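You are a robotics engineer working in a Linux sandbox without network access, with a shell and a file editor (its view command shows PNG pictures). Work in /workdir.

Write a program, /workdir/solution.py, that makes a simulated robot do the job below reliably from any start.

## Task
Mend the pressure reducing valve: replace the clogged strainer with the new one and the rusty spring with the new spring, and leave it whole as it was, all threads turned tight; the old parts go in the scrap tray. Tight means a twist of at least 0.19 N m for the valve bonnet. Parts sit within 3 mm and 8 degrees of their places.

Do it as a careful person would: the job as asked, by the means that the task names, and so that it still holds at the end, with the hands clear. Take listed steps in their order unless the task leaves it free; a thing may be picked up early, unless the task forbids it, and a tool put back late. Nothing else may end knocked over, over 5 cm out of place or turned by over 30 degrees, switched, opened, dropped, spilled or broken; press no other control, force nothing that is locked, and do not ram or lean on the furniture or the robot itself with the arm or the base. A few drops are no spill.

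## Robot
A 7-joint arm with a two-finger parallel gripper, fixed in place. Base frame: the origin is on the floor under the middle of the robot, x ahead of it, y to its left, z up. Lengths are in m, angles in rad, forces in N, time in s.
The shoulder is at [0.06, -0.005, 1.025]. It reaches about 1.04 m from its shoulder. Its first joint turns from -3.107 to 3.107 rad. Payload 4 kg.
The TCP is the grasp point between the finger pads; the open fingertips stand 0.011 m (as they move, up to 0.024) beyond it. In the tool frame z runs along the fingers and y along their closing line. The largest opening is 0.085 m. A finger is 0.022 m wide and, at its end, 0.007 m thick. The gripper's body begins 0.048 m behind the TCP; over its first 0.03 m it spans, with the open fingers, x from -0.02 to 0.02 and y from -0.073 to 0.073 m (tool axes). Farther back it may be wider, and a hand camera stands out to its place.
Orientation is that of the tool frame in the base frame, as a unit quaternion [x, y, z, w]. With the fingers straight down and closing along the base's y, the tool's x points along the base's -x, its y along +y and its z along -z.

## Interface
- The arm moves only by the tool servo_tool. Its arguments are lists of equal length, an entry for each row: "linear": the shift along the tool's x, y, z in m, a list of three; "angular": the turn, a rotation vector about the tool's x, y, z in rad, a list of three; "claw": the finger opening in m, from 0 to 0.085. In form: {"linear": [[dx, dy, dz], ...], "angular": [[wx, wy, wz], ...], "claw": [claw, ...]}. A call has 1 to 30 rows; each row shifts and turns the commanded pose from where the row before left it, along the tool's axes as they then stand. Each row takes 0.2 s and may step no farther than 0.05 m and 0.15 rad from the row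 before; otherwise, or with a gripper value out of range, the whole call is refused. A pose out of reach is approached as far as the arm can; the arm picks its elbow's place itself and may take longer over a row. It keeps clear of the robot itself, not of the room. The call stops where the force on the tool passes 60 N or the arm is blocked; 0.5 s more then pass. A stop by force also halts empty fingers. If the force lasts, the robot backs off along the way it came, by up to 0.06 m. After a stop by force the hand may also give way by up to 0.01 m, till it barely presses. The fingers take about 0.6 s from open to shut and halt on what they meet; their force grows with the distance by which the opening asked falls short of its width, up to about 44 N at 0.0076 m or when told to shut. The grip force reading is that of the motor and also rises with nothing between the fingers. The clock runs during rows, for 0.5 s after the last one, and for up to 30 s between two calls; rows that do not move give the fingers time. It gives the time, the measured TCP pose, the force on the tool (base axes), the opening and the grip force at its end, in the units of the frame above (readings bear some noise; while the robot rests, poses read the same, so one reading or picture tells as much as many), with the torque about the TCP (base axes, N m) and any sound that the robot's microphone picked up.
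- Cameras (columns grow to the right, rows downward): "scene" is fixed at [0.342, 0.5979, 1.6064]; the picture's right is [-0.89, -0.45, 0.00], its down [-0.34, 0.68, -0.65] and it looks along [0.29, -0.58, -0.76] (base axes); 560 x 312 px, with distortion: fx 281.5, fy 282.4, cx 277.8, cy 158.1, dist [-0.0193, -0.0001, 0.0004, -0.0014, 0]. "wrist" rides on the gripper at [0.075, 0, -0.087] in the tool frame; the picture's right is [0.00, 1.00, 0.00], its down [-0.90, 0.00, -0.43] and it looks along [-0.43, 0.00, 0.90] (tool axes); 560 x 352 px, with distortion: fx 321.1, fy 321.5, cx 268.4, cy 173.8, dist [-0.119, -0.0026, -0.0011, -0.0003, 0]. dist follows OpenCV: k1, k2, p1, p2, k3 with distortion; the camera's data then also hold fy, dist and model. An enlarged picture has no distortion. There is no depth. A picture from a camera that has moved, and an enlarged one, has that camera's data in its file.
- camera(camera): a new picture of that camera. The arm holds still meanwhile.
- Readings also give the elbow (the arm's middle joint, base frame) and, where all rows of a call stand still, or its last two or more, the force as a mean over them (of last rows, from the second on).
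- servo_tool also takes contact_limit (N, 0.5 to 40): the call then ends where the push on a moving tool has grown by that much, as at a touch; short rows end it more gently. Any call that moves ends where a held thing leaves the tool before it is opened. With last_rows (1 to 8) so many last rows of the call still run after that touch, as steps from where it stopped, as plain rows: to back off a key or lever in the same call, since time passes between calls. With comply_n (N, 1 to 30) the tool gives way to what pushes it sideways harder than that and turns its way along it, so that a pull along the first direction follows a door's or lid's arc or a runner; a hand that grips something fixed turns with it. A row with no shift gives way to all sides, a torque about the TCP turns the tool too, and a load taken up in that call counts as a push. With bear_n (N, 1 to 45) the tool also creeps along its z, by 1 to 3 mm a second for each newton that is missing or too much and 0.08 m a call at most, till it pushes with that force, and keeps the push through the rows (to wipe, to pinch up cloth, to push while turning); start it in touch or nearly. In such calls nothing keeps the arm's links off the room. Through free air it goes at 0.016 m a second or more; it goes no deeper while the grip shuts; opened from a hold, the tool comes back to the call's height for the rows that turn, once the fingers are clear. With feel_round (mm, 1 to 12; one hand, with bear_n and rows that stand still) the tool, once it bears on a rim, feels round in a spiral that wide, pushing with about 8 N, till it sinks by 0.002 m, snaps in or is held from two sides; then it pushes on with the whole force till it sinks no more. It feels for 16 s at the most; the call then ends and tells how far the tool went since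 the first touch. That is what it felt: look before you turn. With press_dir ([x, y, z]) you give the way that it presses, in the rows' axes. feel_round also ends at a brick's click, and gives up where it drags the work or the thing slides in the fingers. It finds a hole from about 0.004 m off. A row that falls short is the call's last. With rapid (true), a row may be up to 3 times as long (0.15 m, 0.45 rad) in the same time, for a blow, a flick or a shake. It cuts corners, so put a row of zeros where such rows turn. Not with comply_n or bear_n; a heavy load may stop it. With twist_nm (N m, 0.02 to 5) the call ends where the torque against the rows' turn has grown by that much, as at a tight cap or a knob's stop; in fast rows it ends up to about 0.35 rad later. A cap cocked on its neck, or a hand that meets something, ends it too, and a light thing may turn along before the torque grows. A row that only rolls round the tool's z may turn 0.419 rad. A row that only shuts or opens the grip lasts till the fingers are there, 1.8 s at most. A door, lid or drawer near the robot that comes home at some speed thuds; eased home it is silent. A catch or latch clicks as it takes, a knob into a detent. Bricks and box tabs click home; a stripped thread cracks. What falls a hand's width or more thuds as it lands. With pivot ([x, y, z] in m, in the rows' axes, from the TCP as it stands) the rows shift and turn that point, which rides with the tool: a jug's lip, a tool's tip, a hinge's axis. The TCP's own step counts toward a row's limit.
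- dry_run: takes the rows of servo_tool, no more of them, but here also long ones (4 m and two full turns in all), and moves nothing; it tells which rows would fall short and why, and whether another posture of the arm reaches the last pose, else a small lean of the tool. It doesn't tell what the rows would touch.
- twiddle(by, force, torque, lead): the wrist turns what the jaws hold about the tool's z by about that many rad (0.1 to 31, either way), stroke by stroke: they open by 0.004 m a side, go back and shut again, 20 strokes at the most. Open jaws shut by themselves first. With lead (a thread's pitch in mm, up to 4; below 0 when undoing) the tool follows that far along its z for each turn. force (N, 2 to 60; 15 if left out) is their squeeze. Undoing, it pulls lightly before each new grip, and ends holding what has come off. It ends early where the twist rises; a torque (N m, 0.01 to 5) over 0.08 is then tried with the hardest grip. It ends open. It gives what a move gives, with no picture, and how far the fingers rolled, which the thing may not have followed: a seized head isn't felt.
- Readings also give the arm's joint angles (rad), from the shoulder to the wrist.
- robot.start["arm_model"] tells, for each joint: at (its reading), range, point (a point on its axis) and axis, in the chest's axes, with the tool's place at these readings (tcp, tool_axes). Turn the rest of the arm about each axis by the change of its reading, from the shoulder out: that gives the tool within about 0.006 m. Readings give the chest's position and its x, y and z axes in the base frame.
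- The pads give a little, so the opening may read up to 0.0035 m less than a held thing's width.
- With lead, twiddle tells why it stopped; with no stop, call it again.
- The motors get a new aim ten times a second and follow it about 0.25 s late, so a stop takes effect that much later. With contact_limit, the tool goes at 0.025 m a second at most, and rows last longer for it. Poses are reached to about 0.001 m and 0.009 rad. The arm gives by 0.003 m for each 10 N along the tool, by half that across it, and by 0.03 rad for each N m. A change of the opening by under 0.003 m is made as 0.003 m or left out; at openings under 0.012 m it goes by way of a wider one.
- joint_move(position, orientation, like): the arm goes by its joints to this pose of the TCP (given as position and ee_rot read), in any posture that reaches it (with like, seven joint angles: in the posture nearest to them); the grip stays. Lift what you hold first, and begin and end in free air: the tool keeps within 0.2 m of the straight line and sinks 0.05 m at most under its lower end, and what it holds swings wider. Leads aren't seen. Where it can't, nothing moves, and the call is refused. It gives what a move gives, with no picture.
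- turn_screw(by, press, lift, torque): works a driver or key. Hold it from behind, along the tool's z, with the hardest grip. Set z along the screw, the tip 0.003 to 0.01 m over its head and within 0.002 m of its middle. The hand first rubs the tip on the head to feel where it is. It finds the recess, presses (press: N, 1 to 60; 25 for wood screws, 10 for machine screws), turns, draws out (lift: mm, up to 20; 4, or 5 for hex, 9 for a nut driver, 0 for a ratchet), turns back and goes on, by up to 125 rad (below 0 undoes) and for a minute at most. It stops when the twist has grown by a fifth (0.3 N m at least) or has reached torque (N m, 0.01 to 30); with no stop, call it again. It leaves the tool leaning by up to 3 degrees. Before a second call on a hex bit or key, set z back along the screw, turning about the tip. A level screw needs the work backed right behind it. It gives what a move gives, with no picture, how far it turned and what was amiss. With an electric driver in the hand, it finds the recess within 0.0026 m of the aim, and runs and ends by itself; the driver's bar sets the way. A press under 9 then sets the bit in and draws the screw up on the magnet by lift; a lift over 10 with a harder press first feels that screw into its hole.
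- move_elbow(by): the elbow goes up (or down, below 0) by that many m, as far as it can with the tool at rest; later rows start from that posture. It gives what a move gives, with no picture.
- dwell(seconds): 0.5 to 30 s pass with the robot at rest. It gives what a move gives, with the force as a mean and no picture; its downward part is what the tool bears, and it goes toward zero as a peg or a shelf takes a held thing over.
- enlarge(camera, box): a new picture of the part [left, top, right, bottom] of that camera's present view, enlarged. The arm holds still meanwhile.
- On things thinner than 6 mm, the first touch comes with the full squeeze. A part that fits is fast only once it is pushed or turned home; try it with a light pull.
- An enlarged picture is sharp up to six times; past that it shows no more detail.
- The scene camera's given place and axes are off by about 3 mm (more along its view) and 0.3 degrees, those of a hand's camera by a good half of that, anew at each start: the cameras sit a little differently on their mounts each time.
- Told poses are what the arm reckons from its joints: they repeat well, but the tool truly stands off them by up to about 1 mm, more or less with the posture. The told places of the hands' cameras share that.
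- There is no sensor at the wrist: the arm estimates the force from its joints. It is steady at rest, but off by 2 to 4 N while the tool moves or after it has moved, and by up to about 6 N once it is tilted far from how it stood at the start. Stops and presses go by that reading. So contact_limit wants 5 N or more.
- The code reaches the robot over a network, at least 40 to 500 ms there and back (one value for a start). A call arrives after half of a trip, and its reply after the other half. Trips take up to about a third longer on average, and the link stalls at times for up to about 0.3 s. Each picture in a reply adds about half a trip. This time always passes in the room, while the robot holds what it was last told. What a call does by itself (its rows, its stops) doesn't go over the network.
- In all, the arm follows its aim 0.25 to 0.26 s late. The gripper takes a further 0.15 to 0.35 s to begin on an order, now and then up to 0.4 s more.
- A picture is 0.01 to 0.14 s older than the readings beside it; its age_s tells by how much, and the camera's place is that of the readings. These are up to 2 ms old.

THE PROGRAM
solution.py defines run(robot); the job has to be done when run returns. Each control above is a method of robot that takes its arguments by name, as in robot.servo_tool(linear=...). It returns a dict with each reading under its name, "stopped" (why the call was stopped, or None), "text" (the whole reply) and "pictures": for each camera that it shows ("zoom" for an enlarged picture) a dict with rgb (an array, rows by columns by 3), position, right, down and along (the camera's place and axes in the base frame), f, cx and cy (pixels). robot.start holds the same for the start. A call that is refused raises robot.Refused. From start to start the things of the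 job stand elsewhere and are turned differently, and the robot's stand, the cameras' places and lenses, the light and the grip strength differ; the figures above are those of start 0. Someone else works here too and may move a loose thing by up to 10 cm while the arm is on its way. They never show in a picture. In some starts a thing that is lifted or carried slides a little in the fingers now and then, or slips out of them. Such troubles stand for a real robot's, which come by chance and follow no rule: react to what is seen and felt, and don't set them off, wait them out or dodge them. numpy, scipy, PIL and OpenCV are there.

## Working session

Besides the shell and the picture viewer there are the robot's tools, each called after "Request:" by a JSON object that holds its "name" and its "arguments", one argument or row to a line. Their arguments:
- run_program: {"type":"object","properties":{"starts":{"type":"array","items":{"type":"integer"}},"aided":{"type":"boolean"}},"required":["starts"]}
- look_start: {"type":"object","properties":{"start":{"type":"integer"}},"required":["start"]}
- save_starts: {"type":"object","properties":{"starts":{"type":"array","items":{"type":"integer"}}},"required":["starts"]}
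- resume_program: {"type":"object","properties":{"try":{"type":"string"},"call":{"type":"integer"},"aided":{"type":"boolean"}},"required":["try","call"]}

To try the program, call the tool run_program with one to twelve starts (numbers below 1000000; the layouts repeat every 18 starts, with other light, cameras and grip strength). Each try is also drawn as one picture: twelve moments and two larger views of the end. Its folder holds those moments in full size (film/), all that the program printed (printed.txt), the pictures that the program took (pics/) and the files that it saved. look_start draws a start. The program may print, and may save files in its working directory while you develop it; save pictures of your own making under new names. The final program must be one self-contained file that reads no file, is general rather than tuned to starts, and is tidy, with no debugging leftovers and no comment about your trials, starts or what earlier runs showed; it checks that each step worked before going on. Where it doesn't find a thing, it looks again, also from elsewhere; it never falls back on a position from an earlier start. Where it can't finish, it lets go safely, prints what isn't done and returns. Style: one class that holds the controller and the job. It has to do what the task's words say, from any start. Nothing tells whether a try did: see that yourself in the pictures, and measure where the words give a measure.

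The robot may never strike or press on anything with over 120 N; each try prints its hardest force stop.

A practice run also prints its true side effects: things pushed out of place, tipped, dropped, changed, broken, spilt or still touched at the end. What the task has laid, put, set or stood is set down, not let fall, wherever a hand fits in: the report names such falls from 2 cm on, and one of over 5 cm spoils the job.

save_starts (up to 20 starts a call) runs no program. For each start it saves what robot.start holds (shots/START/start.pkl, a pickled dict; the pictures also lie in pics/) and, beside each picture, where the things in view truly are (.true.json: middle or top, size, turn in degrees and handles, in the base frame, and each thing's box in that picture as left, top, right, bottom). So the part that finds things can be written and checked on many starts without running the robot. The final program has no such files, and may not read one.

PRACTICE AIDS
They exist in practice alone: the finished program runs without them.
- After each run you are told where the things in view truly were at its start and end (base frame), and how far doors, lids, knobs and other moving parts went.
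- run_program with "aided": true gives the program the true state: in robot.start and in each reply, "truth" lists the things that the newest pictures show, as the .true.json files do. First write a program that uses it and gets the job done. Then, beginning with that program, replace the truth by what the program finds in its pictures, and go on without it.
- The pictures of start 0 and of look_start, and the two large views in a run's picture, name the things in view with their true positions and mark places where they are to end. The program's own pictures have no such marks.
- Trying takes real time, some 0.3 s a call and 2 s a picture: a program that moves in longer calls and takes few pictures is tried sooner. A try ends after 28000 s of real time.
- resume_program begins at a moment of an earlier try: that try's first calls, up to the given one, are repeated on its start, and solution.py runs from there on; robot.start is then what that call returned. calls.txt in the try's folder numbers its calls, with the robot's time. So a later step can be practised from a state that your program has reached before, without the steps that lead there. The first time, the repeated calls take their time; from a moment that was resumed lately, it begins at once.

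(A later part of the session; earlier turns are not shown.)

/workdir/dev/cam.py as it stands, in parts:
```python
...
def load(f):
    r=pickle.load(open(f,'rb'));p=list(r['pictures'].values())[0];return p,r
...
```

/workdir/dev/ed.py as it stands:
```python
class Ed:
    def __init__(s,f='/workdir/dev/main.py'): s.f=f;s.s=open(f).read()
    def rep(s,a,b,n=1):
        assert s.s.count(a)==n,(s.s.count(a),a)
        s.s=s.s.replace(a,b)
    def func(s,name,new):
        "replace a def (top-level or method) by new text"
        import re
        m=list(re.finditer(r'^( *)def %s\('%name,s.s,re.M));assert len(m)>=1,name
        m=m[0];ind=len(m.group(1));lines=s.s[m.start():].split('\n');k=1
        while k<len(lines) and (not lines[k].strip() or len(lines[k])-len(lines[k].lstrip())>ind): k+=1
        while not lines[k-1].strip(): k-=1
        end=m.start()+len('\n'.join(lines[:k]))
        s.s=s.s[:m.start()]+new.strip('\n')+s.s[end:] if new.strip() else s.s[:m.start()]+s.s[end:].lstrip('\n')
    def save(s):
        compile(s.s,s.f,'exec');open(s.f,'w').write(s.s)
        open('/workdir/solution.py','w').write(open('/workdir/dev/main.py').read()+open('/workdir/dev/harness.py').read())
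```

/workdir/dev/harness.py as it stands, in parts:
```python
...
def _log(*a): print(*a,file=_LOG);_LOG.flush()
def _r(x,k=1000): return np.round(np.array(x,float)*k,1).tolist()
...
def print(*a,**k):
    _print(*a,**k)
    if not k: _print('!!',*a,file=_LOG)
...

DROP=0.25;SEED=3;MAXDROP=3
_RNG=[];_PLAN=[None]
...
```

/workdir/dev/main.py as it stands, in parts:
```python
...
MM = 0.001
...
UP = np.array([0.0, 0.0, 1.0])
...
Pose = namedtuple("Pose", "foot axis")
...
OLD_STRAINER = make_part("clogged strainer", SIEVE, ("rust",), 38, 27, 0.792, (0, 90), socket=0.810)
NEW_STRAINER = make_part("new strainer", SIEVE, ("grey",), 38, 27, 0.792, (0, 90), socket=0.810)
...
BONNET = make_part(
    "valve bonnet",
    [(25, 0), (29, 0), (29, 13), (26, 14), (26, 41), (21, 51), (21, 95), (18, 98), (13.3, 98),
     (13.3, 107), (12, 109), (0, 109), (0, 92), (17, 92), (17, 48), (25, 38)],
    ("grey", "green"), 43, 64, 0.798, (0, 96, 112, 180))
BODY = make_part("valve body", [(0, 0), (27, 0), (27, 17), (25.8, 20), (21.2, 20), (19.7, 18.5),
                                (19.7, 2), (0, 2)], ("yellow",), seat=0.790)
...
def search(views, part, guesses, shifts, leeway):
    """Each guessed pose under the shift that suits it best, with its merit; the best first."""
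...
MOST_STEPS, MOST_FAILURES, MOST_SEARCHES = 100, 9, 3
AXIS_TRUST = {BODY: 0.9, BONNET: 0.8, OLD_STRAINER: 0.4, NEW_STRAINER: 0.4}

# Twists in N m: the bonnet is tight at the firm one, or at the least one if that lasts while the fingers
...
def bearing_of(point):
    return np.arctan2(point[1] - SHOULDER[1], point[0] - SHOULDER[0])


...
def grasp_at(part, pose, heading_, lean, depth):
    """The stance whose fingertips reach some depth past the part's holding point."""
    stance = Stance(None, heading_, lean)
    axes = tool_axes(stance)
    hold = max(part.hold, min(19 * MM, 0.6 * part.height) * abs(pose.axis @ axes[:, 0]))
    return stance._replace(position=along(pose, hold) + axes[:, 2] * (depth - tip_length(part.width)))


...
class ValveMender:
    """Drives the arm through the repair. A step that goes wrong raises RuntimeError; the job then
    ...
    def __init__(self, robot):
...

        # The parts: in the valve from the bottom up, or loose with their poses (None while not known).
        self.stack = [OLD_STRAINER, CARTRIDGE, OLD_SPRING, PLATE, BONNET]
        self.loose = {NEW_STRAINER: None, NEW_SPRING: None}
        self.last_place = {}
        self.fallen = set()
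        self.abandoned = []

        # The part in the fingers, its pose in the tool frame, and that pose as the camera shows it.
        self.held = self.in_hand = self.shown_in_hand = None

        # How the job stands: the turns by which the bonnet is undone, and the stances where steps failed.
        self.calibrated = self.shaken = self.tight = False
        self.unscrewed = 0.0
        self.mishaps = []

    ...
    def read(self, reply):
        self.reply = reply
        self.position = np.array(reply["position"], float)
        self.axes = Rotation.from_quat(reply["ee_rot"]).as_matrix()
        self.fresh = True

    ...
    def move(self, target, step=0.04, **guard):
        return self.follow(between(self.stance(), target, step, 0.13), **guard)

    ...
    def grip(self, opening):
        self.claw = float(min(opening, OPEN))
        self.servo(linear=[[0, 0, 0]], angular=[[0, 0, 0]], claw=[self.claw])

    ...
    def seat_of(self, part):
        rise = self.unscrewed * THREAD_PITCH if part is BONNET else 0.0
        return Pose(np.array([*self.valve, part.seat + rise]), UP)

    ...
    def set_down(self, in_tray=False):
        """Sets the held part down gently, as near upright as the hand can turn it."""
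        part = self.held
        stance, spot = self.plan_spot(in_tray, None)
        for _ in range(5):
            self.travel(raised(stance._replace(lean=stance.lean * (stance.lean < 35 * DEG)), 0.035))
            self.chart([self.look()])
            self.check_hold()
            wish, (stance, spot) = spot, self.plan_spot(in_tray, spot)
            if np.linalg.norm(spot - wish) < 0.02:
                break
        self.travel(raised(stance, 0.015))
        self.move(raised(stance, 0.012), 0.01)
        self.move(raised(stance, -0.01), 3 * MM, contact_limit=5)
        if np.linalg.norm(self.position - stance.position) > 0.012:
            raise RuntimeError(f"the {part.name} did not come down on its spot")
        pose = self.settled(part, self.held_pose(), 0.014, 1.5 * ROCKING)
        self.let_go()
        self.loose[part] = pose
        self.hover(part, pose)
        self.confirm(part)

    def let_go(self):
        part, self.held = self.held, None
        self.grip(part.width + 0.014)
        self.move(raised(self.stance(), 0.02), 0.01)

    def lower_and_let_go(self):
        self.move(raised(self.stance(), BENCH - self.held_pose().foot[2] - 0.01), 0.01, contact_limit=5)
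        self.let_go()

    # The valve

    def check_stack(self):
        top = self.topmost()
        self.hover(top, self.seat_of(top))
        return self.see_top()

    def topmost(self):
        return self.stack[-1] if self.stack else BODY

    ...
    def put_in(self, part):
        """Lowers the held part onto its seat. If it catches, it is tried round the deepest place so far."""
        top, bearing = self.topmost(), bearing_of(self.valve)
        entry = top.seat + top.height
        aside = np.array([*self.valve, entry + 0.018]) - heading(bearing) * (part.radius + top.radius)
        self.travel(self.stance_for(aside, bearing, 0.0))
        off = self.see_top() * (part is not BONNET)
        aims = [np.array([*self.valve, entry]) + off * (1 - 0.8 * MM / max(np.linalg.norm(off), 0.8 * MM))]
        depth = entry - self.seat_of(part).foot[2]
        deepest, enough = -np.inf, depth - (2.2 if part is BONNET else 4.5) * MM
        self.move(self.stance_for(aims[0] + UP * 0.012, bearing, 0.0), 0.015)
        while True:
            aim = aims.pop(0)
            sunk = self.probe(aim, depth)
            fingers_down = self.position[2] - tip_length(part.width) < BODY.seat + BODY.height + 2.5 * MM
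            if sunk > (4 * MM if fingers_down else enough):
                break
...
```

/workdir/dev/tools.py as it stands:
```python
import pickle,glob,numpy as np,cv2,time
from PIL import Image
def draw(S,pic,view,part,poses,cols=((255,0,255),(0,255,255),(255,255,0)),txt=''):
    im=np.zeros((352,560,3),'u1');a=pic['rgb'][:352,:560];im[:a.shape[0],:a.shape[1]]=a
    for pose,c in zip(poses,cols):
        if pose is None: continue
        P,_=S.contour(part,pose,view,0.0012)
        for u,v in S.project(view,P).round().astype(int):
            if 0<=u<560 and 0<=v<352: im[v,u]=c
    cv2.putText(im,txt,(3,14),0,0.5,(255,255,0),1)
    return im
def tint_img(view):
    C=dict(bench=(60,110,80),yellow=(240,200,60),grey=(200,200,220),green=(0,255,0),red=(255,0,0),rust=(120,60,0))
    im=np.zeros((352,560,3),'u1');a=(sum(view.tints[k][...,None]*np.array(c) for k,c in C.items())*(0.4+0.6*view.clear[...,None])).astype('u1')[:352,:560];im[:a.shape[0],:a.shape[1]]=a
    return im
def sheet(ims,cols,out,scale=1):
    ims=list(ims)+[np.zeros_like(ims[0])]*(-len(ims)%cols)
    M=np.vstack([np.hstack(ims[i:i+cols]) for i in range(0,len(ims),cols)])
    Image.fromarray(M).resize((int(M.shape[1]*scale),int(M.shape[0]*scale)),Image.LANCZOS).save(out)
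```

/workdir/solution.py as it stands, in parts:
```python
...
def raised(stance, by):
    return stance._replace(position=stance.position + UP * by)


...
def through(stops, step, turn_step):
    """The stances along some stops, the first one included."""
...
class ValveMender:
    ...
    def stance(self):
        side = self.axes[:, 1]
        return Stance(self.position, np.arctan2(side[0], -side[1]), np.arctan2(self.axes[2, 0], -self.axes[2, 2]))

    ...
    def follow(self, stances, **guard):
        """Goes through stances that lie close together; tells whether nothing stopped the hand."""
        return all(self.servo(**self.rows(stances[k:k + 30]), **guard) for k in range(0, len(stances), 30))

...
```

View /workdir/dev/a.png

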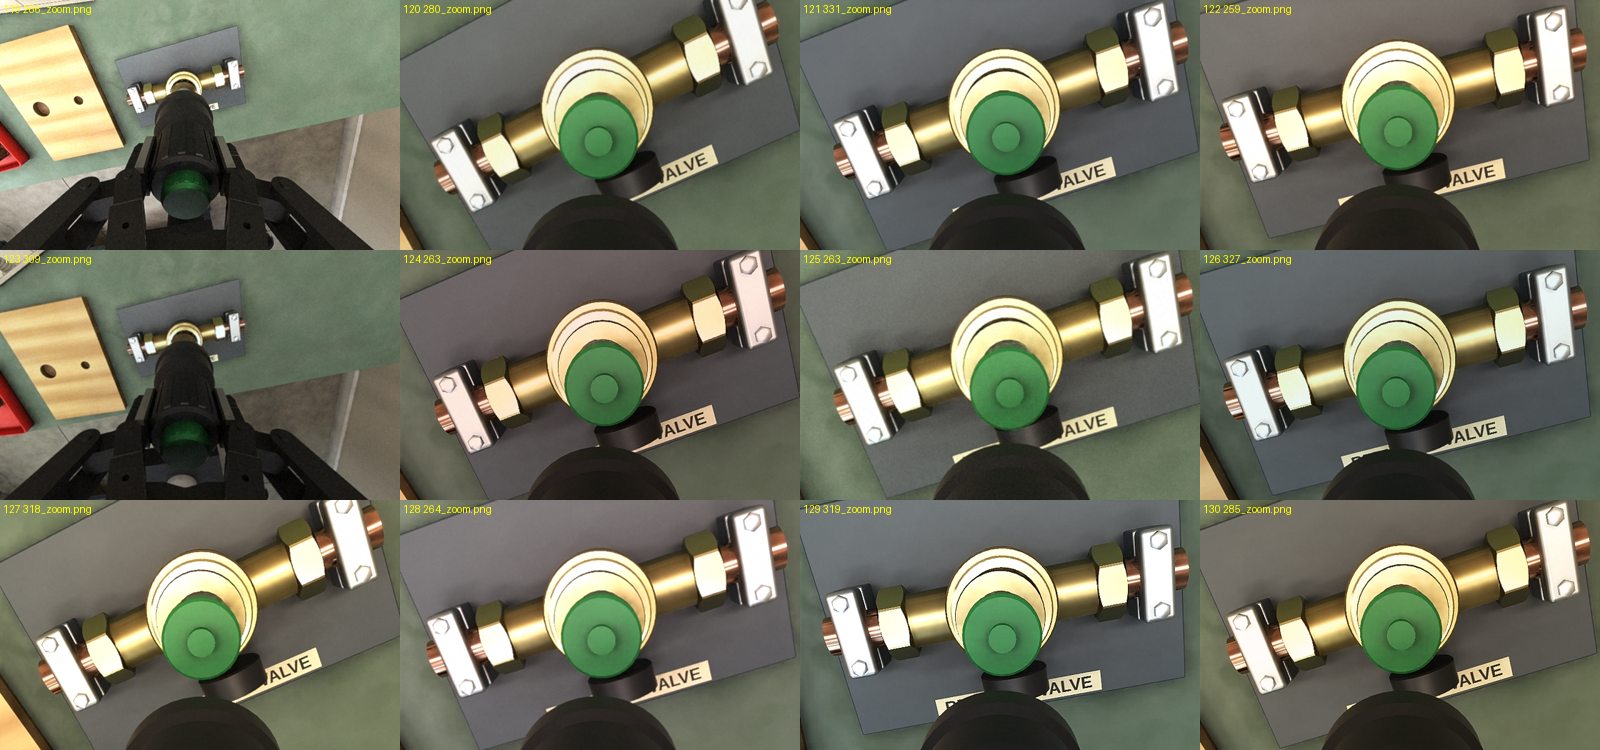

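```bash
cd /workdir/runs; python - <<'EOF'
import glob,re,numpy as np
A=[]
for d in sorted(glob.glob('03[245]_start*')):
    E={}
    for l in open(d+'/log.txt'):
        m=re.match(r'END (.*) (\[.*\]) (.*)',l)
        if m: E[m[1]]=(np.array(eval(m[2])),m[3])
    if 'mended' not in open(d+'/printed.txt').read(): continue
    c=E['valve bonnet'][0]
    o=[np.round((E[n][0]-c)[:2]*1e3).astype(int) for n in ('new strainer','valve cartridge','new spring','spring plate')]
    A.append(o);print(d,c[:2],*o)
print(np.mean(A,0).round(2),np.std(A,0).round(2))
EOF
grep -n -E "install|watch|let_go|check_hold|stop|calibrate" 035_start13/log.txt | tail -42 | cut -c1-170
```

```text
032_start0 [ 0.663 -0.16 ] [1 0] [1 0] [1 0] [1 0]
032_start16 [ 0.614 -0.209] [0 0] [1 0] [1 0] [1 0]
032_start17 [ 0.715 -0.21 ] [0 0] [-1  0] [0 0] [0 1]
032_start2 [ 0.563 -0.162] [ 0 -1] [1 0] [ 1 -1] [ 0 -1]
032_start4 [ 0.564 -0.16 ] [ 0 -1] [ 1 -1] [ 1 -2] [ 1 -3]
032_start7 [ 0.665 -0.26 ] [1 0] [1 0] [ 2 -1] [ 1 -1]
032_start8 [ 0.663 -0.209] [0 0] [ 1 -1] [ 1 -1] [ 0 -2]
034_start1 [ 0.515 -0.21 ] [1 0] [ 1 -1] [ 2 -1] [ 1 -1]
034_start10 [ 0.515 -0.21 ] [0 0] [-1  0] [0 0] [ 1 -1]
034_start11 [ 0.665 -0.16 ] [1 0] [1 0] [2 0] [ 2 -1]
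034_start12 [ 0.615 -0.26 ] [0 0] [ 1 -1] [ 1 -1] [ 1 -2]
034_start14 [ 0.665 -0.16 ] [0 0] [1 0] [2 0] [1 0]
034_start4 [ 0.565 -0.16 ] [0 0] [ 1 -1] [ 1 -1] [ 1 -1]
034_start6 [ 0.665 -0.11 ] [0 0] [1 0] [2 1] [1 2]
035_start0 [ 0.665 -0.16 ] [0 0] [1 0] [2 0] [1 0]
035_start13 [ 0.515 -0.16 ] [ 0 -1] [ 0 -2] [ 1 -2] [ 0 -3]
035_start15 [ 0.515 -0.11 ] [ 1 -1] [ 1 -1] [ 2 -1] [ 1 -1]
035_start16 [ 0.615 -0.21 ] [1 0] [1 0] [2 0] [1 0]
035_start17 [ 0.715 -0.21 ] [0 0] [0 1] [0 1] [0 0]
035_start2 [ 0.565 -0.16 ] [0 0] [1 0] [1 0] [1 0]
035_start3 [ 0.615 -0.11 ] [0 0] [1 0] [0 0] [-1  0]
035_start5 [ 0.615 -0.16 ] [1 0] [1 0] [ 1 -1] [ 1 -1]
035_start7 [ 0.665 -0.26 ] [1 0] [1 0] [1 0] [1 0]
035_start8 [ 0.665 -0.21 ] [0 0] [ 1 -1] [ 1 -1] [ 1 -2]
[[ 0.33 -0.17]
 [ 0.75 -0.33]
 [ 1.17 -0.46]
 [ 0.75 -0.71]] [[0.47 0.37]
 [0.6  0.62]
 [0.69 0.76]
 [0.6  1.14]]
104:  #209 watch: valve body 0.73 [514.3, -160.7, 790.0]
106:  #211 check_hold: at [514.2, -160.1, 838.4] tilt 0 err [0.2, -1.1, 0.4] truetilt 1
107:    #213 servo_tool stop: row 7: the force on the tool chang F [-1.6, -1.3, 2.3] M [0.34, -0.26, 0.08] z 0.8369 ('foot est 792.1', [0.792, 0.826]) 
108:  let_go at [514.7, -160.8, 809.1] tilt 0 err [0.7, -0.8, 0.1] truetilt 1 F [-1.6, -1.3, 2.3]
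109:  #217 watch: new strainer 0.71 at [514.0, -161.2, 809.0] tilt 0 err [-0.0, -1.2, 0.0] truetilt 0
110:#217 t447 install valve cartridge
112:  #220 watch: valve cartridge 0.85 at [531.9, -334.7, 767.0] tilt 0 err [-1.1, -0.7, 0.0] truetilt 0
113:  #222 watch: valve cartridge 0.85 at [531.9, -334.8, 767.0] tilt 0 err [-1.1, -0.8, 0.0] truetilt 0
115:  #228 watch: new strainer 0.92 at [514.0, -161.2, 809.0] tilt 0 err [-0.0, -1.2, 0.0] truetilt 0
117:  #230 check_hold: at [514.5, -161.1, 864.4] tilt 0 err [-1.5, -0.1, -0.6] truetilt 1
118:    #232 servo_tool stop: row 10: the force on the tool chan F [0.8, -0.2, 2.1] M [0.14, -0.02, 0.0] z 0.8482 ('foot est 795.1', [0.795, 0.849]) 
119:  let_go at [514.1, -161.4, 822.1] tilt 0 err [-0.9, 0.6, 0.1] truetilt 0 F [0.8, -0.2, 2.1]
120:  #236 watch: valve cartridge 0.87 at [514.4, -162.6, 822.0] tilt 0 err [-0.6, -0.6, 0.0] truetilt 0
121:#236 t476 install new spring
123:  #239 watch: new spring 0.70 at [414.1, 129.5, 777.0] tilt 0 err [-0.9, -0.5, -0.0] truetilt 0
124:  #241 watch: new spring 0.68 at [414.0, 129.7, 777.0] tilt 0 err [-1.0, -0.3, -0.0] truetilt 0
126:  #247 watch: valve cartridge 0.74 at [514.7, -162.7, 822.0] tilt 0 err [-0.3, -0.7, 0.0] truetilt 0
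128:  #249 check_hold: at [514.3, -161.3, 881.4] tilt 0 err [-0.7, -0.3, 0.4] truetilt 0
129:    #251 servo_tool stop: row 6: the force on the tool chang F [-1.6, -0.2, 1.5] M [0.2, -0.28, 0.02] z 0.8785 ('foot est 835.1', [0.835, 0.875]) 
130:  let_go at [514.8, -162.4, 855.1] tilt 0 err [-1.2, -0.4, 0.1] truetilt 0 F [-1.6, -0.2, 1.5]
131:  #255 watch: new spring 0.79 at [515.4, -163.2, 855.0] tilt 0 err [-0.6, -1.2, -0.0] truetilt 0
132:#255 t506 install spring plate
134:  #258 watch: spring plate 0.82 at [648.3, -270.0, 751.5] tilt 0 err [-0.7, -1.0, 0.5] truetilt 0
135:  #260 watch: spring plate 0.82 at [648.4, -270.2, 751.5] tilt 0 err [-0.6, -1.2, 0.5] truetilt 0
144:#283 t564 install spring plate
146:  #286 watch: spring plate 0.82 at [649.9, -268.4, 751.5] tilt 0 err [-0.1, -0.4, 0.5] truetilt 0
147:  #288 watch: spring plate 0.82 at [649.9, -268.7, 751.5] tilt 0 err [-0.1, -0.7, 0.5] truetilt 0
156:#311 t622 install spring plate
158:  #314 watch: spring plate 0.81 at [650.9, -270.3, 751.5] tilt 0 err [-1.1, -1.3, 0.5] truetilt 0
159:  #316 watch: spring plate 0.81 at [651.0, -270.4, 751.5] tilt 0 err [-1.0, -1.4, 0.5] truetilt 0
161:  #322 watch: new spring 0.78 at [514.7, -163.3, 855.0] tilt 0 err [-1.3, -1.3, -0.0] truetilt 0
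163:  #324 check_hold: at [514.7, -162.3, 898.4] tilt 0 err [-0.3, -0.3, 0.4] truetilt 1
164:    #326 servo_tool stop: row 5: the force on the tool chang F [-0.1, -0.3, 0.5] M [0.12, -0.01, 0.05] z 0.8989 ('foot est 866.3', [0.866, 0.89]) 
165:  let_go at [514.3, -162.8, 877.8] tilt 0 err [-0.7, 0.2, -0.2] truetilt 1 F [-0.1, -0.3, 0.5]
166:  #330 watch: spring plate 0.82 at [514.4, -163.4, 877.5] tilt 0 err [-0.6, -0.4, 0.5] truetilt 0
167:#330 t653 install valve bonnet
169:  #333 watch: valve bonnet 0.80 at [647.9, -166.7, 794.5] tilt 0 err [-0.1, -0.7, 0.5] truetilt 0
170:  #335 watch: valve bonnet 0.72 at [647.9, -166.5, 794.5] tilt 0 err [-0.1, -0.5, 0.5] truetilt 0
172:  #341 watch: spring plate 0.91 at [514.2, -163.5, 877.5] tilt 0 err [-0.8, -0.5, 0.5] truetilt 0
174:  #343 check_hold: at [514.0, -161.0, 955.1] tilt 0 err [0.0, 0.0, 0.1] truetilt 0
175:    #345 servo_tool stop: row 23: the force on the tool chan F [1.6, -1.2, 0.8] M [0.27, 0.27, 0.04] z 0.8863 ('foot est 806.4', [0.806, 0.915]) 
177:  #394 watch: valve bonnet 0.74 at [514.6, -160.9, 852.5] tilt 0 err [-0.4, -0.9, -0.5] truetilt 0
```

```bash
cd /workdir/dev; python - <<'EOF'
from ed import Ed
e=Ed()
e.rep('''AXIS_TRUST = {BODY: 0.9, BONNET: 0.8, OLD_STRAINER: 0.4, NEW_STRAINER: 0.4}
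''','''
# How far a sight of a part corrects the valve's axis, and how far off that axis a part may sit.
AXIS_TRUST, OFF_AXIS = {BODY: 0.9, BONNET: 0.8}, 1.8 * MM
''')
e.rep('''        # The part in the fingers, its pose in the tool frame, and that pose as the camera shows it.
        self.held = self.in_hand = self.shown_in_hand = None
''','''        # The part in the fingers, its pose in the tool frame, and that pose as the camera shows it;
        # and by how much parts put into the valve come to sit off their aim.
        self.held = self.in_hand = self.shown_in_hand = None
        self.drift = np.zeros(3)
''')
e.rep('''        aims = [np.array([*self.valve, entry]) + off * (1 - 0.8 * MM / max(np.linalg.norm(off), 0.8 * MM))]
''','''        aims = [np.array([*self.valve, entry]) + off * (1 - OFF_AXIS / max(np.linalg.norm(off), OFF_AXIS)) - self.drift]
''')
e.rep('''            self.let_go()
            self.check_stack()

''','''            self.let_go()
            self.centre(part, aim)

    def centre(self, part, aim):
        """Sees where a part that was let go at some aim has come to sit, and nudges it onto the valve's axis."""
        seat, bearing = self.seat_of(part).foot, bearing_of(self.valve)
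        for nudges_left in (2, 1, 0):
            off = self.check_stack()
            self.drift += 0.6 * (seat + off - aim - self.drift) * (1, 1, 0)
            if np.linalg.norm(off) < OFF_AXIS or not nudges_left:
                return
            aim = seat - self.drift
            if self.move(grasp_at(part, Pose(aim + off, UP), bearing, 0.0, 6 * MM), 8 * MM, contact_limit=7):
                self.grip(0)
                self.move(grasp_at(part, Pose(aim, UP), bearing, 0.0, 6 * MM), MM, contact_limit=7)
                self.grip(part.width + 0.014)

''')
e.save()
h=open('harness.py').read()
h=h.replace('DROP=0.25;','DROP=0.0;')
h+='''
_check=ValveMender.check_stack
def _cs(j):
    o=_check(j);t=j.robot.T.get(j.topmost().name)
    _log('  STACK',j.topmost().name,'off',_r(o[:2]),'drift',_r(j.drift[:2]),'valve',_r(j.valve),'true',t and t['centre'][:2]);return o
ValveMender.check_stack=_cs
'''
open('harness.py','w').write(h)
Ed().save()
EOF
awk 'length>120' main.py; cat > offs.py <<'EOF'
import glob,re,sys,numpy as np
A=[]
for d in sorted(glob.glob('/workdir/runs/'+sys.argv[1]+'_start*')):
    E={}
    for l in open(d+'/log.txt'):
        m=re.match(r'END (.*) (\[.*\]) (.*)',l)
        if m: E[m[1]]=(np.array(eval(m[2])),m[3])
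    if 'mended' not in open(d+'/printed.txt').read(): continue
    c=E['valve bonnet'][0];T=open(d+'/log.txt').read()
    o=[np.round((E[n][0]-c)[:2]*1e3).astype(int) for n in ('new strainer','valve cartridge','new spring','spring plate')]
    A.append(o);print(d[14:],*o,'holds',T.count('check_hold'),'stacks',T.count('STACK'),re.findall(r'STACK spring plate off (\[.*?\]) drift (\[.*?\])',T)[-1])
print(np.mean(A,0).round(2).tolist(),np.std(A,0).round(2).tolist())
EOF
```

```text
(no output)
```

Request:
{"name": "run_program", "arguments": {
  "starts": [13,4,12,8,6,11,127,129],
  "aided": true
}}

```text
start 13: the program ran to its end; ended at 648 s after 314 calls; force stops 0; side effects: none; picture: runs/043_start13/film.png
truly, at the start (base frame, m): new strainer middle [0.476, 0.104, 0.774], turned -11.0 degrees; new spring middle [0.415, 0.13, 0.777], turned -16.0 degrees; valve bonnet middle [0.515, -0.16, 0.853], turned -90.0 degrees; scrap top [0.471, 0.29, 0.744], turned -91.0 degrees; reducing valve stand middle [0.515, -0.16, 0.775], turned -90.0 degrees
truly, at the end (base frame, m): valve bonnet middle [0.515, -0.16, 0.853], turned -162.0 degrees; clogged strainer middle [0.464, 0.266, 0.761], turned -38.0 degrees; rusty spring middle [0.51, 0.321, 0.764], turned -40.0 degrees; scrap top [0.472, 0.29, 0.744], turned -91.0 degrees; spares board middle [0.523, 0.087, 0.748], turned -85.0 degrees; reducing valve stand middle [0.515, -0.16, 0.775], turned -90.0 degrees; reducing valve leaflet middle [0.796, 0.123, 0.873], turned -81.0 degrees
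356 s: the valve cartridge slipped out of the fingers
The bonnet was turned 4.01 times, up to 0.68 N m.
The valve is mended.

start 4: the program ran to its end; ended at 586 s after 308 calls; force stops 0; side effects: none; picture: runs/043_start4/film.png
truly, at the start (base frame, m): new strainer middle [0.427, 0.085, 0.759], turned -84.0 degrees; new spring middle [0.518, 0.04, 0.777], turned -84.0 degrees; valve bonnet middle [0.565, -0.16, 0.853], turned -90.0 degrees; scrap top [0.546, 0.309, 0.744], turned -64.0 degrees
truly, at the end (base frame, m): valve bonnet middle [0.565, -0.16, 0.853], turned -155.0 degrees; clogged strainer middle [0.564, 0.29, 0.761], turned -42.0 degrees; rusty spring middle [0.511, 0.27, 0.764], turned -41.0 degrees; scrap top [0.546, 0.309, 0.744], turned -64.0 degrees; spares board middle [0.594, 0.088, 0.748], turned -84.0 degrees; reducing valve stand middle [0.565, -0.16, 0.775], turned -90.0 degrees
The bonnet was turned 4.00 times, up to 1.13 N m.
The valve is mended.

start 12: the program ran to its end; ended at 474 s after 288 calls; force stops 0; side effects: none; picture: runs/043_start12/film.png
truly, at the start (base frame, m): new strainer middle [0.581, 0.049, 0.774], turned 119.0 degrees; new spring middle [0.551, -0.058, 0.777], turned -95.0 degrees; valve bonnet middle [0.615, -0.26, 0.853], turned -90.0 degrees; scrap top [0.635, 0.218, 0.744], turned -87.0 degrees
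truly, at the end (base frame, m): valve bonnet middle [0.615, -0.26, 0.853], turned -155.0 degrees; clogged strainer middle [0.667, 0.194, 0.761], turned -46.0 degrees; rusty spring middle [0.616, 0.194, 0.764], turned -46.0 degrees; scrap top [0.635, 0.218, 0.744], turned -87.0 degrees; spares board middle [0.634, -0.025, 0.748], turned -95.0 degrees
The bonnet was turned 4.01 times, up to 0.62 N m.
The valve is mended.

start 8: the program ran to its end; ended at 511 s after 305 calls; force stops 0; side effects: none; picture: runs/043_start8/film.png
truly, at the start (base frame, m): new strainer middle [0.59, 0.108, 0.774], turned 41.0 degrees; new spring middle [0.631, -0.027, 0.777], turned 132.0 degrees; valve bonnet middle [0.665, -0.21, 0.853], turned -90.0 degrees; scrap top [0.64, 0.274, 0.744], turned -86.0 degrees
truly, at the end (base frame, m): valve bonnet middle [0.665, -0.21, 0.853], turned -157.0 degrees; clogged strainer middle [0.611, 0.25, 0.761], turned -46.0 degrees; rusty spring middle [0.659, 0.253, 0.764], turned -48.0 degrees; scrap top [0.64, 0.274, 0.744], turned -86.0 degrees; spares board middle [0.675, 0.025, 0.748], turned -90.0 degrees
The bonnet was turned 4.00 times, up to 0.66 N m.
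The valve is mended.

start 6: the program ran to its end; ended at 486 s after 283 calls; force stops 0; side effects: none; picture: runs/043_start6/film.png
truly, at the start (base frame, m): new strainer middle [0.567, 0.191, 0.774], turned 75.0 degrees; new spring middle [0.573, 0.101, 0.777], turned 107.0 degrees; valve bonnet middle [0.665, -0.11, 0.853], turned -90.0 degrees; scrap top [0.704, 0.321, 0.744], turned -87.0 degrees
truly, at the end (base frame, m): valve bonnet middle [0.665, -0.11, 0.853], turned -156.0 degrees; clogged strainer middle [0.669, 0.354, 0.761], turned 35.0 degrees; rusty spring middle [0.664, 0.303, 0.764], turned -53.0 degrees; scrap top [0.704, 0.321, 0.744], turned -87.0 degrees; reducing valve stand middle [0.665, -0.11, 0.775], turned -90.0 degrees
The bonnet was turned 4.02 times, up to 0.66 N m.
The valve is mended.

start 11: the program ran to its end; ended at 531 s after 285 calls; force stops 0; side effects: none; picture: runs/043_start11/film.png
truly, at the start (base frame, m): new strainer middle [0.571, 0.144, 0.774], turned -97.0 degrees; new spring middle [0.629, 0.006, 0.777], turned 163.0 degrees; valve bonnet middle [0.665, -0.16, 0.853], turned -90.0 degrees; scrap top [0.671, 0.312, 0.744], turned -87.0 degrees
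truly, at the end (base frame, m): valve bonnet middle [0.665, -0.16, 0.853], turned -157.0 degrees; clogged strainer middle [0.621, 0.286, 0.761], turned -50.0 degrees; rusty spring middle [0.664, 0.294, 0.764], turned -48.0 degrees; scrap top [0.671, 0.312, 0.744], turned -87.0 degrees; spares board middle [0.686, 0.083, 0.748], turned -91.0 degrees; reducing valve stand middle [0.665, -0.16, 0.775], turned -90.0 degrees
The bonnet was turned 4.01 times, up to 0.67 N m.
The valve is mended.

start 127: the program ran to its end; ended at 564 s after 312 calls; force stops 0; side effects: none; picture: runs/043_start127/film.png
truly, at the start (base frame, m): new strainer middle [0.406, 0.041, 0.774], turned -30.0 degrees; new spring middle [0.447, 0.125, 0.752], turned -3.0 degrees; valve bonnet middle [0.515, -0.21, 0.853], turned -90.0 degrees; scrap top [0.517, 0.223, 0.744], turned -95.0 degrees
truly, at the end (base frame, m): valve bonnet middle [0.515, -0.21, 0.853], turned -156.0 degrees; clogged strainer middle [0.5, 0.202, 0.761], turned -40.0 degrees; rusty spring middle [0.551, 0.198, 0.764], turned -44.0 degrees; scrap top [0.517, 0.223, 0.744], turned -95.0 degrees; spares board middle [0.52, 0.018, 0.748], turned -86.0 degrees; reducing valve stand middle [0.515, -0.21, 0.775], turned -90.0 degrees; reducing valve leaflet middle [0.819, 0.083, 0.873], turned -84.0 degrees
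The bonnet was turned 4.05 times, up to 0.47 N m.
The valve is mended.

start 129: the program ran to its end; ended at 495 s after 305 calls; force stops 0; side effects: none; picture: runs/043_start129/film.png
truly, at the start (base frame, m): new strainer middle [0.508, 0.126, 0.774], turned -105.0 degrees; new spring middle [0.504, 0.022, 0.752], turned -10.0 degrees; valve bonnet middle [0.615, -0.11, 0.853], turned -90.0 degrees; scrap top [0.584, 0.352, 0.744], turned -95.0 degrees
truly, at the end (base frame, m): valve bonnet middle [0.615, -0.11, 0.853], turned -157.0 degrees; clogged strainer middle [0.566, 0.327, 0.761], turned -46.0 degrees; rusty spring middle [0.616, 0.326, 0.764], turned -47.0 degrees; scrap top [0.584, 0.352, 0.744], turned -95.0 degrees; reducing valve stand middle [0.615, -0.11, 0.775], turned -90.0 degrees; spares board middle [0.606, 0.121, 0.748], turned -98.0 degrees
The bonnet was turned 4.01 times, up to 0.77 N m.
The valve is mended.
```

```bash
cd /workdir; python dev/offs.py 043
```

```text
043_start11 [0 0] [1 1] [1 1] [0 1] holds 10 stacks 10 ('[-0.2, -0.2]', '[1.0, 0.0]')
043_start12 [1 0] [0 0] [0 1] [-1  1] holds 10 stacks 10 ('[-1.6, 0.1]', '[0.5, -1.1]')
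043_start127 [ 0 -1] [ 0 -1] [0 0] [-1  0] holds 11 stacks 10 ('[-0.7, -0.0]', '[0.6, -0.5]')
043_start129 [0 1] [1 1] [0 2] [-1  2] holds 11 stacks 10 ('[-0.5, 1.1]', '[1.0, 0.4]')
043_start13 [0 0] [-1  1] [-1  1] [-1  1] holds 11 stacks 10 ('[-0.6, 0.7]', '[1.0, -0.7]')
043_start4 [0 0] [0 0] [-1  0] [1 0] holds 12 stacks 10 ('[0.1, 0.1]', '[0.7, -1.2]')
043_start6 [0 0] [1 1] [0 1] [-1  1] holds 10 stacks 10 ('[-1.2, 0.5]', '[0.8, -0.0]')
043_start8 [0 0] [1 0] [0 1] [0 1] holds 12 stacks 12 ('[-0.6, 0.6]', '[2.3, -2.1]')
[[0.12, 0.0], [0.38, 0.38], [-0.12, 0.88], [-0.5, 0.88]] [[0.33, 0.5], [0.7, 0.7], [0.6, 0.6], [0.71, 0.6]]
```

```bash
cd /workdir/runs; grep -E "install|STACK|let_go|check_hold|stop|valve body" 043_start8/log.txt | tail -42 | cut -c1-150; echo; grep -E "STACK|valve body|calibrate" 043_start129/log.txt | cut -c1-150;  grep -E "watch: new spring|plan_grasp|inspect: new spring" 043_start129/log.txt 043_start127/log.txt| cut -c1-150
```

```text
  STACK rusty spring off [-0.6, -0.1] drift [0.0, 0.0] valve [666.0, -211.0] true [0.665, -0.21]
  #99 check_hold: at [661.3, 253.5, 797.2] tilt 0 err [0.3, -0.5, 0.2] truetilt 0
    #102 servo_tool stop: row 5: the force on the tool chang F [1.3, 0.1, 2.6] M [0.03, 0.25, 0.2] z 0.7868 ('foot est 744.0', [0.744, 0.784]) 
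  let_go at [659.6, 253.4, 764.0] tilt 0 err [0.6, 0.4, 0.0] truetilt 0 F [1.3, 0.1, 2.6]
  STACK valve cartridge off [-0.9, 0.2] drift [0.0, 0.0] valve [666.0, -211.0] true [0.665, -0.21]
  #115 check_hold: at [593.5, -350.9, 802.3] tilt 0 err [0.5, -0.9, 0.3] truetilt 0
    #118 servo_tool stop: row 7: the force on the tool chang F [1.4, 2.0, 1.9] M [-0.3, 0.24, 0.02] z 0.7925 ('foot est 740.0', [0.74, 0.794]) 
  let_go at [592.5, -350.5, 767.0] tilt 0 err [-0.5, 0.5, 0.0] truetilt 0 F [1.4, 2.0, 1.9]
  STACK clogged strainer off [-0.8, 0.4] drift [0.0, 0.0] valve [666.0, -211.0] true [0.665, -0.209]
  #132 check_hold: at [611.6, 249.2, 796.4] tilt 0 err [0.6, -0.8, 0.4] truetilt 0
    #135 servo_tool stop: row 7: the force on the tool chang F [0.6, 2.0, 1.8] M [-0.1, 0.07, 0.08] z 0.7882 ('foot est 744.2', [0.744, 0.778]) 
  let_go at [612.4, 250.3, 761.2] tilt 0 err [0.4, 0.3, 0.2] truetilt 0 F [0.6, 2.0, 1.8]
#139 t265 install new strainer
  #150 watch: valve body 0.77 [665.4, -210.4, 790.0]
  #152 check_hold: at [665.4, -210.6, 838.8] tilt 0 err [0.4, -0.6, -0.2] truetilt 1
    #154 servo_tool stop: row 7: the force on the tool chang F [1.3, 0.7, 1.0] M [-0.02, 0.26, 0.21] z 0.8358 ('foot est 792.1', [0.792, 0.826]) 
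  let_go at [665.4, -209.7, 809.1] tilt 1 err [0.4, 0.3, 0.1] truetilt 0 F [1.3, 0.7, 1.0]
  STACK new strainer off [0.1, -0.2] drift [0.0, 0.0] valve [665.5, -210.5] true [0.665, -0.21]
#158 t289 install valve cartridge
  #171 check_hold: at [665.0, -210.3, 864.8] tilt 0 err [0.0, -0.3, -0.2] truetilt 0
    #173 servo_tool stop: row 10: the force on the tool chan F [0.6, 1.5, 2.9] M [-0.29, 0.04, 0.16] z 0.8466 ('foot est 795.1', [0.795, 0.849]) 
  let_go at [665.6, -210.4, 822.1] tilt 0 err [-0.4, -0.4, 0.1] truetilt 0 F [0.6, 1.5, 2.9]
  STACK valve cartridge off [0.2, -0.9] drift [0.1, -0.1] valve [665.5, -210.5] true [0.666, -0.21]
#177 t313 install new spring
  #190 check_hold: at [665.1, -209.6, 880.9] tilt 0 err [-0.9, 0.4, -0.1] truetilt 0
    #192 servo_tool stop: row 6: the force on the tool chang F [1.1, 2.0, 1.5] M [-0.25, 0.13, 0.08] z 0.8787 ('foot est 835.2', [0.835, 0.875]) 
  let_go at [665.7, -210.1, 855.2] tilt 0 err [-1.3, -0.1, 0.2] truetilt 0 F [1.1, 2.0, 1.5]
  STACK new spring off [1.7, -1.0] drift [0.2, -0.6] valve [665.5, -210.5] true [0.667, -0.21]
  STACK new spring off [1.7, -1.3] drift [1.2, -1.2] valve [665.5, -210.5] true [0.667, -0.211]
  STACK new spring off [0.2, -0.2] drift [2.2, -2.0] valve [665.5, -210.5] true [0.666, -0.209]
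#208 t350 install spring plate
  #221 check_hold: at [663.2, -208.3, 898.0] tilt 0 err [0.2, -0.3, 0.0] truetilt 1
    #223 servo_tool stop: row 3: the force on the tool chang F [0.5, 0.1, 1.2] M [0.08, 0.11, 0.0] z 0.9064 ('foot est 874.6', [0.874, 0.898]) 
  #225 check_hold: at [662.9, -208.3, 896.9] tilt 0 err [-0.1, -0.3, -0.1] truetilt 1
    #227 servo_tool stop: row 5: the force on the tool chang F [0.0, 2.4, 2.2] M [-0.31, 0.1, 0.1] z 0.8978 ('foot est 866.0', [0.866, 0.89]) 
  let_go at [664.9, -209.0, 877.5] tilt 0 err [-0.1, -0.0, -0.5] truetilt 1 F [0.0, 2.4, 2.2]
  STACK spring plate off [-0.6, 0.6] drift [2.3, -2.1] valve [665.5, -210.5] true [0.665, -0.209]
#231 t380 install valve bonnet
  #244 check_hold: at [664.7, -208.9, 955.2] tilt 0 err [0.7, -0.9, 0.2] truetilt 0
    #246 servo_tool stop: row 20: the force on the tool chan F [1.1, 1.1, 0.5] M [0.01, 0.3, 0.08] z 0.9031 ('foot est 822.4', [0.822, 0.931]) 
  #248 check_hold: at [664.2, -208.3, 953.4] tilt 0 err [1.2, -0.3, 0.4] truetilt 0
  STACK valve bonnet off [0.1, -0.0] drift [1.0, -1.5] valve [665.8, -210.6] true [0.665, -0.21]

  #18 calibrate: [615.0, -109.1] off [-0.2, 0.5, -2.7]
  STACK valve bonnet off [0.1, 0.0] drift [0.0, 0.0] valve [615.4, -109.0] true [0.615, -0.11]
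  STACK spring plate off [0.4, 0.5] drift [0.0, 0.0] valve [615.4, -109.0] true [0.615, -0.11]
  STACK rusty spring off [0.1, -0.1] drift [0.0, 0.0] valve [615.4, -109.0] true [0.615, -0.11]
  STACK valve cartridge off [-0.3, 0.3] drift [0.0, 0.0] valve [615.4, -109.0] true [0.615, -0.109]
  STACK clogged strainer off [4.0, 0.1] drift [0.0, 0.0] valve [615.4, -109.0] true [0.615, -0.109]
  #150 watch: valve body 0.72 [615.3, -108.2, 790.0]
  STACK new strainer off [0.2, -0.5] drift [0.0, 0.0] valve [615.3, -108.3] true [0.615, -0.11]
  STACK valve cartridge off [-0.1, 0.4] drift [0.1, -0.3] valve [615.3, -108.3] true [0.615, -0.109]
  STACK new spring off [1.5, 0.8] drift [0.1, -0.1] valve [615.3, -108.3] true [0.616, -0.108]
  STACK spring plate off [-0.5, 1.1] drift [1.0, 0.4] valve [615.3, -108.3] true [0.614, -0.108]
  STACK valve bonnet off [-0.0, -0.1] drift [0.7, 1.0] valve [615.2, -108.7] true [0.615, -0.11]
043_start129/log.txt:  #26 inspect: new spring near [508.0, 23.0] 0.61 at [503.1, 23.0, 752.4] tilt 90 err [-0.9, 1.0, 0.4] truetilt 90
043_start129/log.txt:  #139 plan_grasp: turn 0 lean -0 depth 6.0 open 56
043_start129/log.txt:  #158 plan_grasp: turn 0 lean -0 depth 6.0 open 59
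043_start129/log.txt:  #178 plan_grasp: turn -112 lean -25 depth 5.8 open 44
043_start129/log.txt:  #181 watch: new spring 0.61 at [504.4, 23.5, 752.4] tilt 90 err [0.4, 1.5, 0.4] truetilt 90
043_start129/log.txt:  #183 watch: new spring 0.61 at [504.1, 23.6, 752.4] tilt 90 err [0.1, 1.6, 0.4] truetilt 90
043_start129/log.txt:  #198 watch: new spring 0.77 at [564.6, -357.7, 760.0] tilt 0 err [-0.4, 1.3, -0.0] truetilt 0
043_start129/log.txt:  #198 plan_grasp: turn 45 lean -0 depth 6.0 open 44
043_start129/log.txt:  #201 watch: new spring 0.75 at [564.8, -357.9, 760.0] tilt 0 err [-0.2, 1.1, -0.0] truetilt 0
043_start129/log.txt:  #203 watch: new spring 0.72 at [564.1, -358.2, 760.0] tilt 0 err [-0.9, 0.8, -0.0] truetilt 0
043_start129/log.txt:  #217 watch: new spring 0.79 at [616.8, -107.6, 855.0] tilt 0 err [0.8, 0.4, -0.0] truetilt 0
043_start129/log.txt:  #217 plan_grasp: turn 0 lean -0 depth 6.0 open 47
043_start129/log.txt:  #228 watch: new spring 0.80 at [616.4, -107.5, 855.0] tilt 0 err [0.4, 0.5, -0.0] truetilt 0
043_start129/log.txt:  #236 plan_grasp: turn 0 lean 0 depth 6.0 open 61
043_start127/log.txt:  #26 inspect: new spring near [448.0, 126.0] 0.56 at [448.5, 123.9, 752.4] tilt 90 err [1.5, -1.1, 0.4] truetilt 90
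043_start127/log.txt:  #139 plan_grasp: turn 0 lean -0 depth 6.0 open 56
043_start127/log.txt:  #158 plan_grasp: turn 0 lean -0 depth 6.0 open 59
043_start127/log.txt:  #178 plan_grasp: turn 66 lean -12 depth 7.8 open 44
043_start127/log.txt:  #181 watch: new spring 0.42 at [446.9, 121.8, 752.4] tilt 90 err [-0.1, -3.2, 0.4] truetilt 90
043_start127/log.txt:  #183 watch: new spring 0.38 at [446.8, 120.5, 752.4] tilt 90 err [-0.2, -4.5, 0.4] truetilt 90
043_start127/log.txt:  #197 watch: new spring 0.73 at [452.4, 389.2, 760.0] tilt 0 err [0.4, 0.2, -0.0] truetilt 0
043_start127/log.txt:  #197 plan_grasp: turn 0 lean -0 depth 6.0 open 44
043_start127/log.txt:  #200 watch: new spring 0.74 at [451.5, 389.1, 760.0] tilt 0 err [-0.5, 0.1, -0.0] truetilt 0
043_start127/log.txt:  #202 watch: new spring 0.72 at [451.7, 388.7, 760.0] tilt 0 err [-0.3, -0.3, -0.0] truetilt 0
043_start127/log.txt:  #217 watch: new spring 0.82 at [515.5, -210.9, 855.0] tilt 0 err [0.5, -0.9, -0.0] truetilt 0
043_start127/log.txt:  #217 plan_grasp: turn -22 lean -0 depth 6.0 open 47
043_start127/log.txt:  #228 watch: new spring 0.77 at [515.4, -211.2, 855.0] tilt 0 err [0.4, -1.2, -0.0] truetilt 0
043_start127/log.txt:  #236 plan_grasp: turn 0 lean 0 depth 6.0 open 61
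```

```bash
cd /workdir/runs; python - <<'EOF'
import glob,re,numpy as np,collections
R=collections.defaultdict(list)
for d in sorted(glob.glob('03[45]_start*')+glob.glob('043_start*')):
    T=open(d+'/log.txt').read()
    m=re.search(r'END valve bonnet (\[.*\])',T);c=np.array(eval(m[1]))[:2]*1e3
    if 'mended' not in T: continue
    c=np.round(c/5)*5
    cal=np.array(eval(re.search(r'calibrate: (\[.*?\])',T)[1]))-c
    E=collections.defaultdict(list)
    for n,p,e in re.findall(r'watch: (.*?) \d\.\d\d at (\[.*?\]) tilt 0 err (\[.*?\])',T):
        p=np.array(eval(p));e=np.array(eval(e))[:2]
        if np.linalg.norm(e)>5: continue
        E[n+(' seat' if np.linalg.norm(p[:2]-c)<5 else ' loose')].append(e)
    E['body']=[np.array(eval(p))[:2]-c for p in re.findall(r'watch: valve body \d\.\d\d (\[.*?\])',T)]
    E['cal']=[cal]
    E['bonnet hover']=[E['valve bonnet seat'][4]]
    for k,v in E.items(): R[k].append(np.mean(v,0)-np.mean(E['spring plate seat'],0));R[k+' ABS'].append(np.mean(v,0))
for k in sorted(R): 
    if 'ABS' not in k: print('%-28s rel'%k,np.mean(R[k],0).round(2),np.std(R[k],0).round(2),' abs',np.mean(R[k+' ABS'],0).round(2),np.std(R[k+' ABS'],0).round(2))
for w in (0,.3,.5,.7,.9):
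    v=(1-w)*(0.2*np.array(R['cal'])+0.8*np.array(R['bonnet hover']))+w*np.array(R['body']);print(w,np.sqrt((v**2).sum(1).mean()).round(2),np.linalg.norm(v,axis=1).max().round(2))
EOF
```

```text
body                         rel [-0.04  0.29] [0.29 0.3 ]  abs [ 0.14 -0.01] [0.64 0.74]
bonnet hover                 rel [0.3  0.04] [0.33 0.19]  abs [ 0.48 -0.26] [0.63 0.72]
cal                          rel [-0.01  0.13] [0.33 0.24]  abs [ 0.17 -0.17] [0.66 0.67]
clogged strainer loose       rel [-0.06 -0.14] [0.41 0.55]  abs [ 0.12 -0.43] [0.52 0.69]
clogged strainer seat        rel [ 0.04 -0.17] [0.86 0.36]  abs [ 0.22 -0.47] [1.04 0.8 ]
new spring loose             rel [-0.79  0.02] [0.48 0.52]  abs [-0.61 -0.28] [0.71 0.77]
new spring seat              rel [-0.06 -0.24] [0.35 0.41]  abs [ 0.12 -0.54] [0.7  0.81]
new strainer loose           rel [-0.1  -0.03] [0.54 0.31]  abs [ 0.08 -0.33] [0.62 0.62]
new strainer seat            rel [ 0.19 -0.09] [0.42 0.34]  abs [ 0.37 -0.38] [0.73 0.81]
rusty spring loose           rel [0.27 0.03] [0.5  0.37]  abs [ 0.45 -0.27] [0.57 0.64]
rusty spring seat            rel [-0.02 -0.07] [0.34 0.33]  abs [ 0.16 -0.36] [0.6  0.77]
spring plate loose           rel [-0.2 -0. ] [0.35 0.37]  abs [-0.02 -0.3 ] [0.55 0.63]
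spring plate seat            rel [0. 0.] [0. 0.]  abs [ 0.18 -0.3 ] [0.66 0.71]
valve bonnet loose           rel [ 0.27 -0.13] [0.42 0.3 ]  abs [ 0.45 -0.43] [0.78 0.66]
valve bonnet seat            rel [0.1  0.22] [0.36 0.29]  abs [ 0.28 -0.08] [0.75 0.72]
valve cartridge loose        rel [-0.4   0.12] [0.35 0.32]  abs [-0.22 -0.17] [0.58 0.68]
valve cartridge seat         rel [-0.21 -0.02] [0.27 0.3 ]  abs [-0.03 -0.32] [0.64 0.73]
0 0.45 1.01
0.3 0.42 0.95
0.5 0.42 0.92
0.7 0.44 0.88
0.9 0.48 0.85
```

```bash
cd /workdir/dev; python - <<'EOF'
from ed import Ed
e=Ed()
e.rep("AXIS_TRUST, OFF_AXIS = {BODY: 0.9, BONNET: 0.8}, 1.8 * MM","AXIS_TRUST, OFF_AXIS = {BODY: 0.7, BONNET: 0.8}, 1.8 * MM")
e.func('centre','''
    def centre(self, part, aim):
        """Sees where a part that was let go at some aim has come to sit, and eases it onto the valve's axis."""
        seat, off = self.seat_of(part).foot, self.check_stack()
        self.drift += 0.4 * (seat + off - aim - self.drift) * (1, 1, 0)
        centred = grasp_at(part, Pose(seat - self.drift, UP), bearing_of(seat), 0.0, 6 * MM)
        for _ in range(2):
            if np.linalg.norm(off) < OFF_AXIS:
                return
            if self.move(centred._replace(position=centred.position + off), 8 * MM, contact_limit=7):
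                self.grip(0)
                self.follow(through([self.stance(), raised(centred, 3 * MM), centred], MM, 0.1), contact_limit=7)
                self.grip(part.width + 0.014)
            off = self.check_stack()
''')
e.save()
open('/workdir/solution.py','a').write('\nOFF_AXIS=0.7*MM\n')
EOF
cat off.py | head -40; python - <<'EOF'
import pickle,cv2,numpy as np
V=pickle.load(open('/workdir/runs/043_start127/views.pkl','rb'))
ims=[cv2.resize(cv2.imdecode(v['pic']['rgb'],1)[...,::-1],(560,352)) for v in V if v['n'] in (24,26,181,183)]
cv2.imwrite('/workdir/dev/a.png',np.vstack([np.hstack(ims[:2]),np.hstack(ims[2:4])]))
EOF
```

```text
# offline fake job from saved survey data
from tools import *
import main as S
from main import *
class Fake:
    Refused=Exception
def job_from(f):
    d=pickle.load(open(f,'rb'));D=d['pics'];r=Fake();r.start=d['start']
    j=ValveMender(r);j.tone=bench_tone(D[1]['pic']['rgb']);T={}
    for e in D[:5]:
        for t in e['truth']: T[t['name']]=t
    j.overview=[];pics=[]
    for e in D[1:5]:
        v=make_view(e['pic'],j.tone,e['pic']['position'][2]-BENCH)
        R=Rotation.from_quat(e['rot']).as_matrix()
        for b in finger_blocks(e['gap']): blot_out(v,np.array(e['pos'])+block(*b)@R.T)
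        j.overview.append(v);pics.append(e['pic'])
    j.travel=j.swing=j.grip=lambda *a:None;it=iter(list(j.overview));j.look=lambda *a:next(it)
    j.survey()
    return j,T,pics
FILES=sorted(glob.glob('../runs/01[89]_start*/data.pkl'))
PARTS={p.name:p for p in (OLD_STRAINER,NEW_STRAINER,OLD_SPRING,NEW_SPRING,CARTRIDGE,PLATE,BONNET,BODY)}
def unplain(x):
    if isinstance(x,tuple) and x and isinstance(x[0],str):
        return PARTS[x[1]] if x[0]=='Part' else getattr(S,x[0])(*x[1:])
    if isinstance(x,dict): return {unplain(k):unplain(v) for k,v in x.items()}
    if isinstance(x,list): return [unplain(v) for v in x]
    return x
def job_state(f):
    import gzip;d=pickle.load(gzip.open(f));j=ValveMender.__new__(ValveMender);j.__dict__.update({k:unplain(v) for k,v in d.items()})
    j.maps={k:v.astype(np.float32)/255 for k,v in j.maps.items()};j.can_travel=lambda *a:True;return j
def map_img(j):
    C=dict(bench=(60,110,80),yellow=(240,200,60),grey=(200,200,220),green=(0,255,0),red=(255,0,0),rust=(120,60,0))
    a=sum(j.maps[k][...,None]*np.array(c) for k,c in C.items()).clip(0,255).astype('u1');r=j.relief()
    b=cv2.applyColorMap(((r-.72)/.25*255).clip(0,255).astype('u1'),cv2.COLORMAP_TURBO)[...,::-1]
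    return np.vstack([a[::-1,::-1],b[::-1,::-1]])
def load_views(run):
    V=pickle.load(open(run+'/views.pkl','rb'))
    for e in V: e['pic']['rgb']=cv2.imdecode(e['pic']['rgb'],1)
    return V
```

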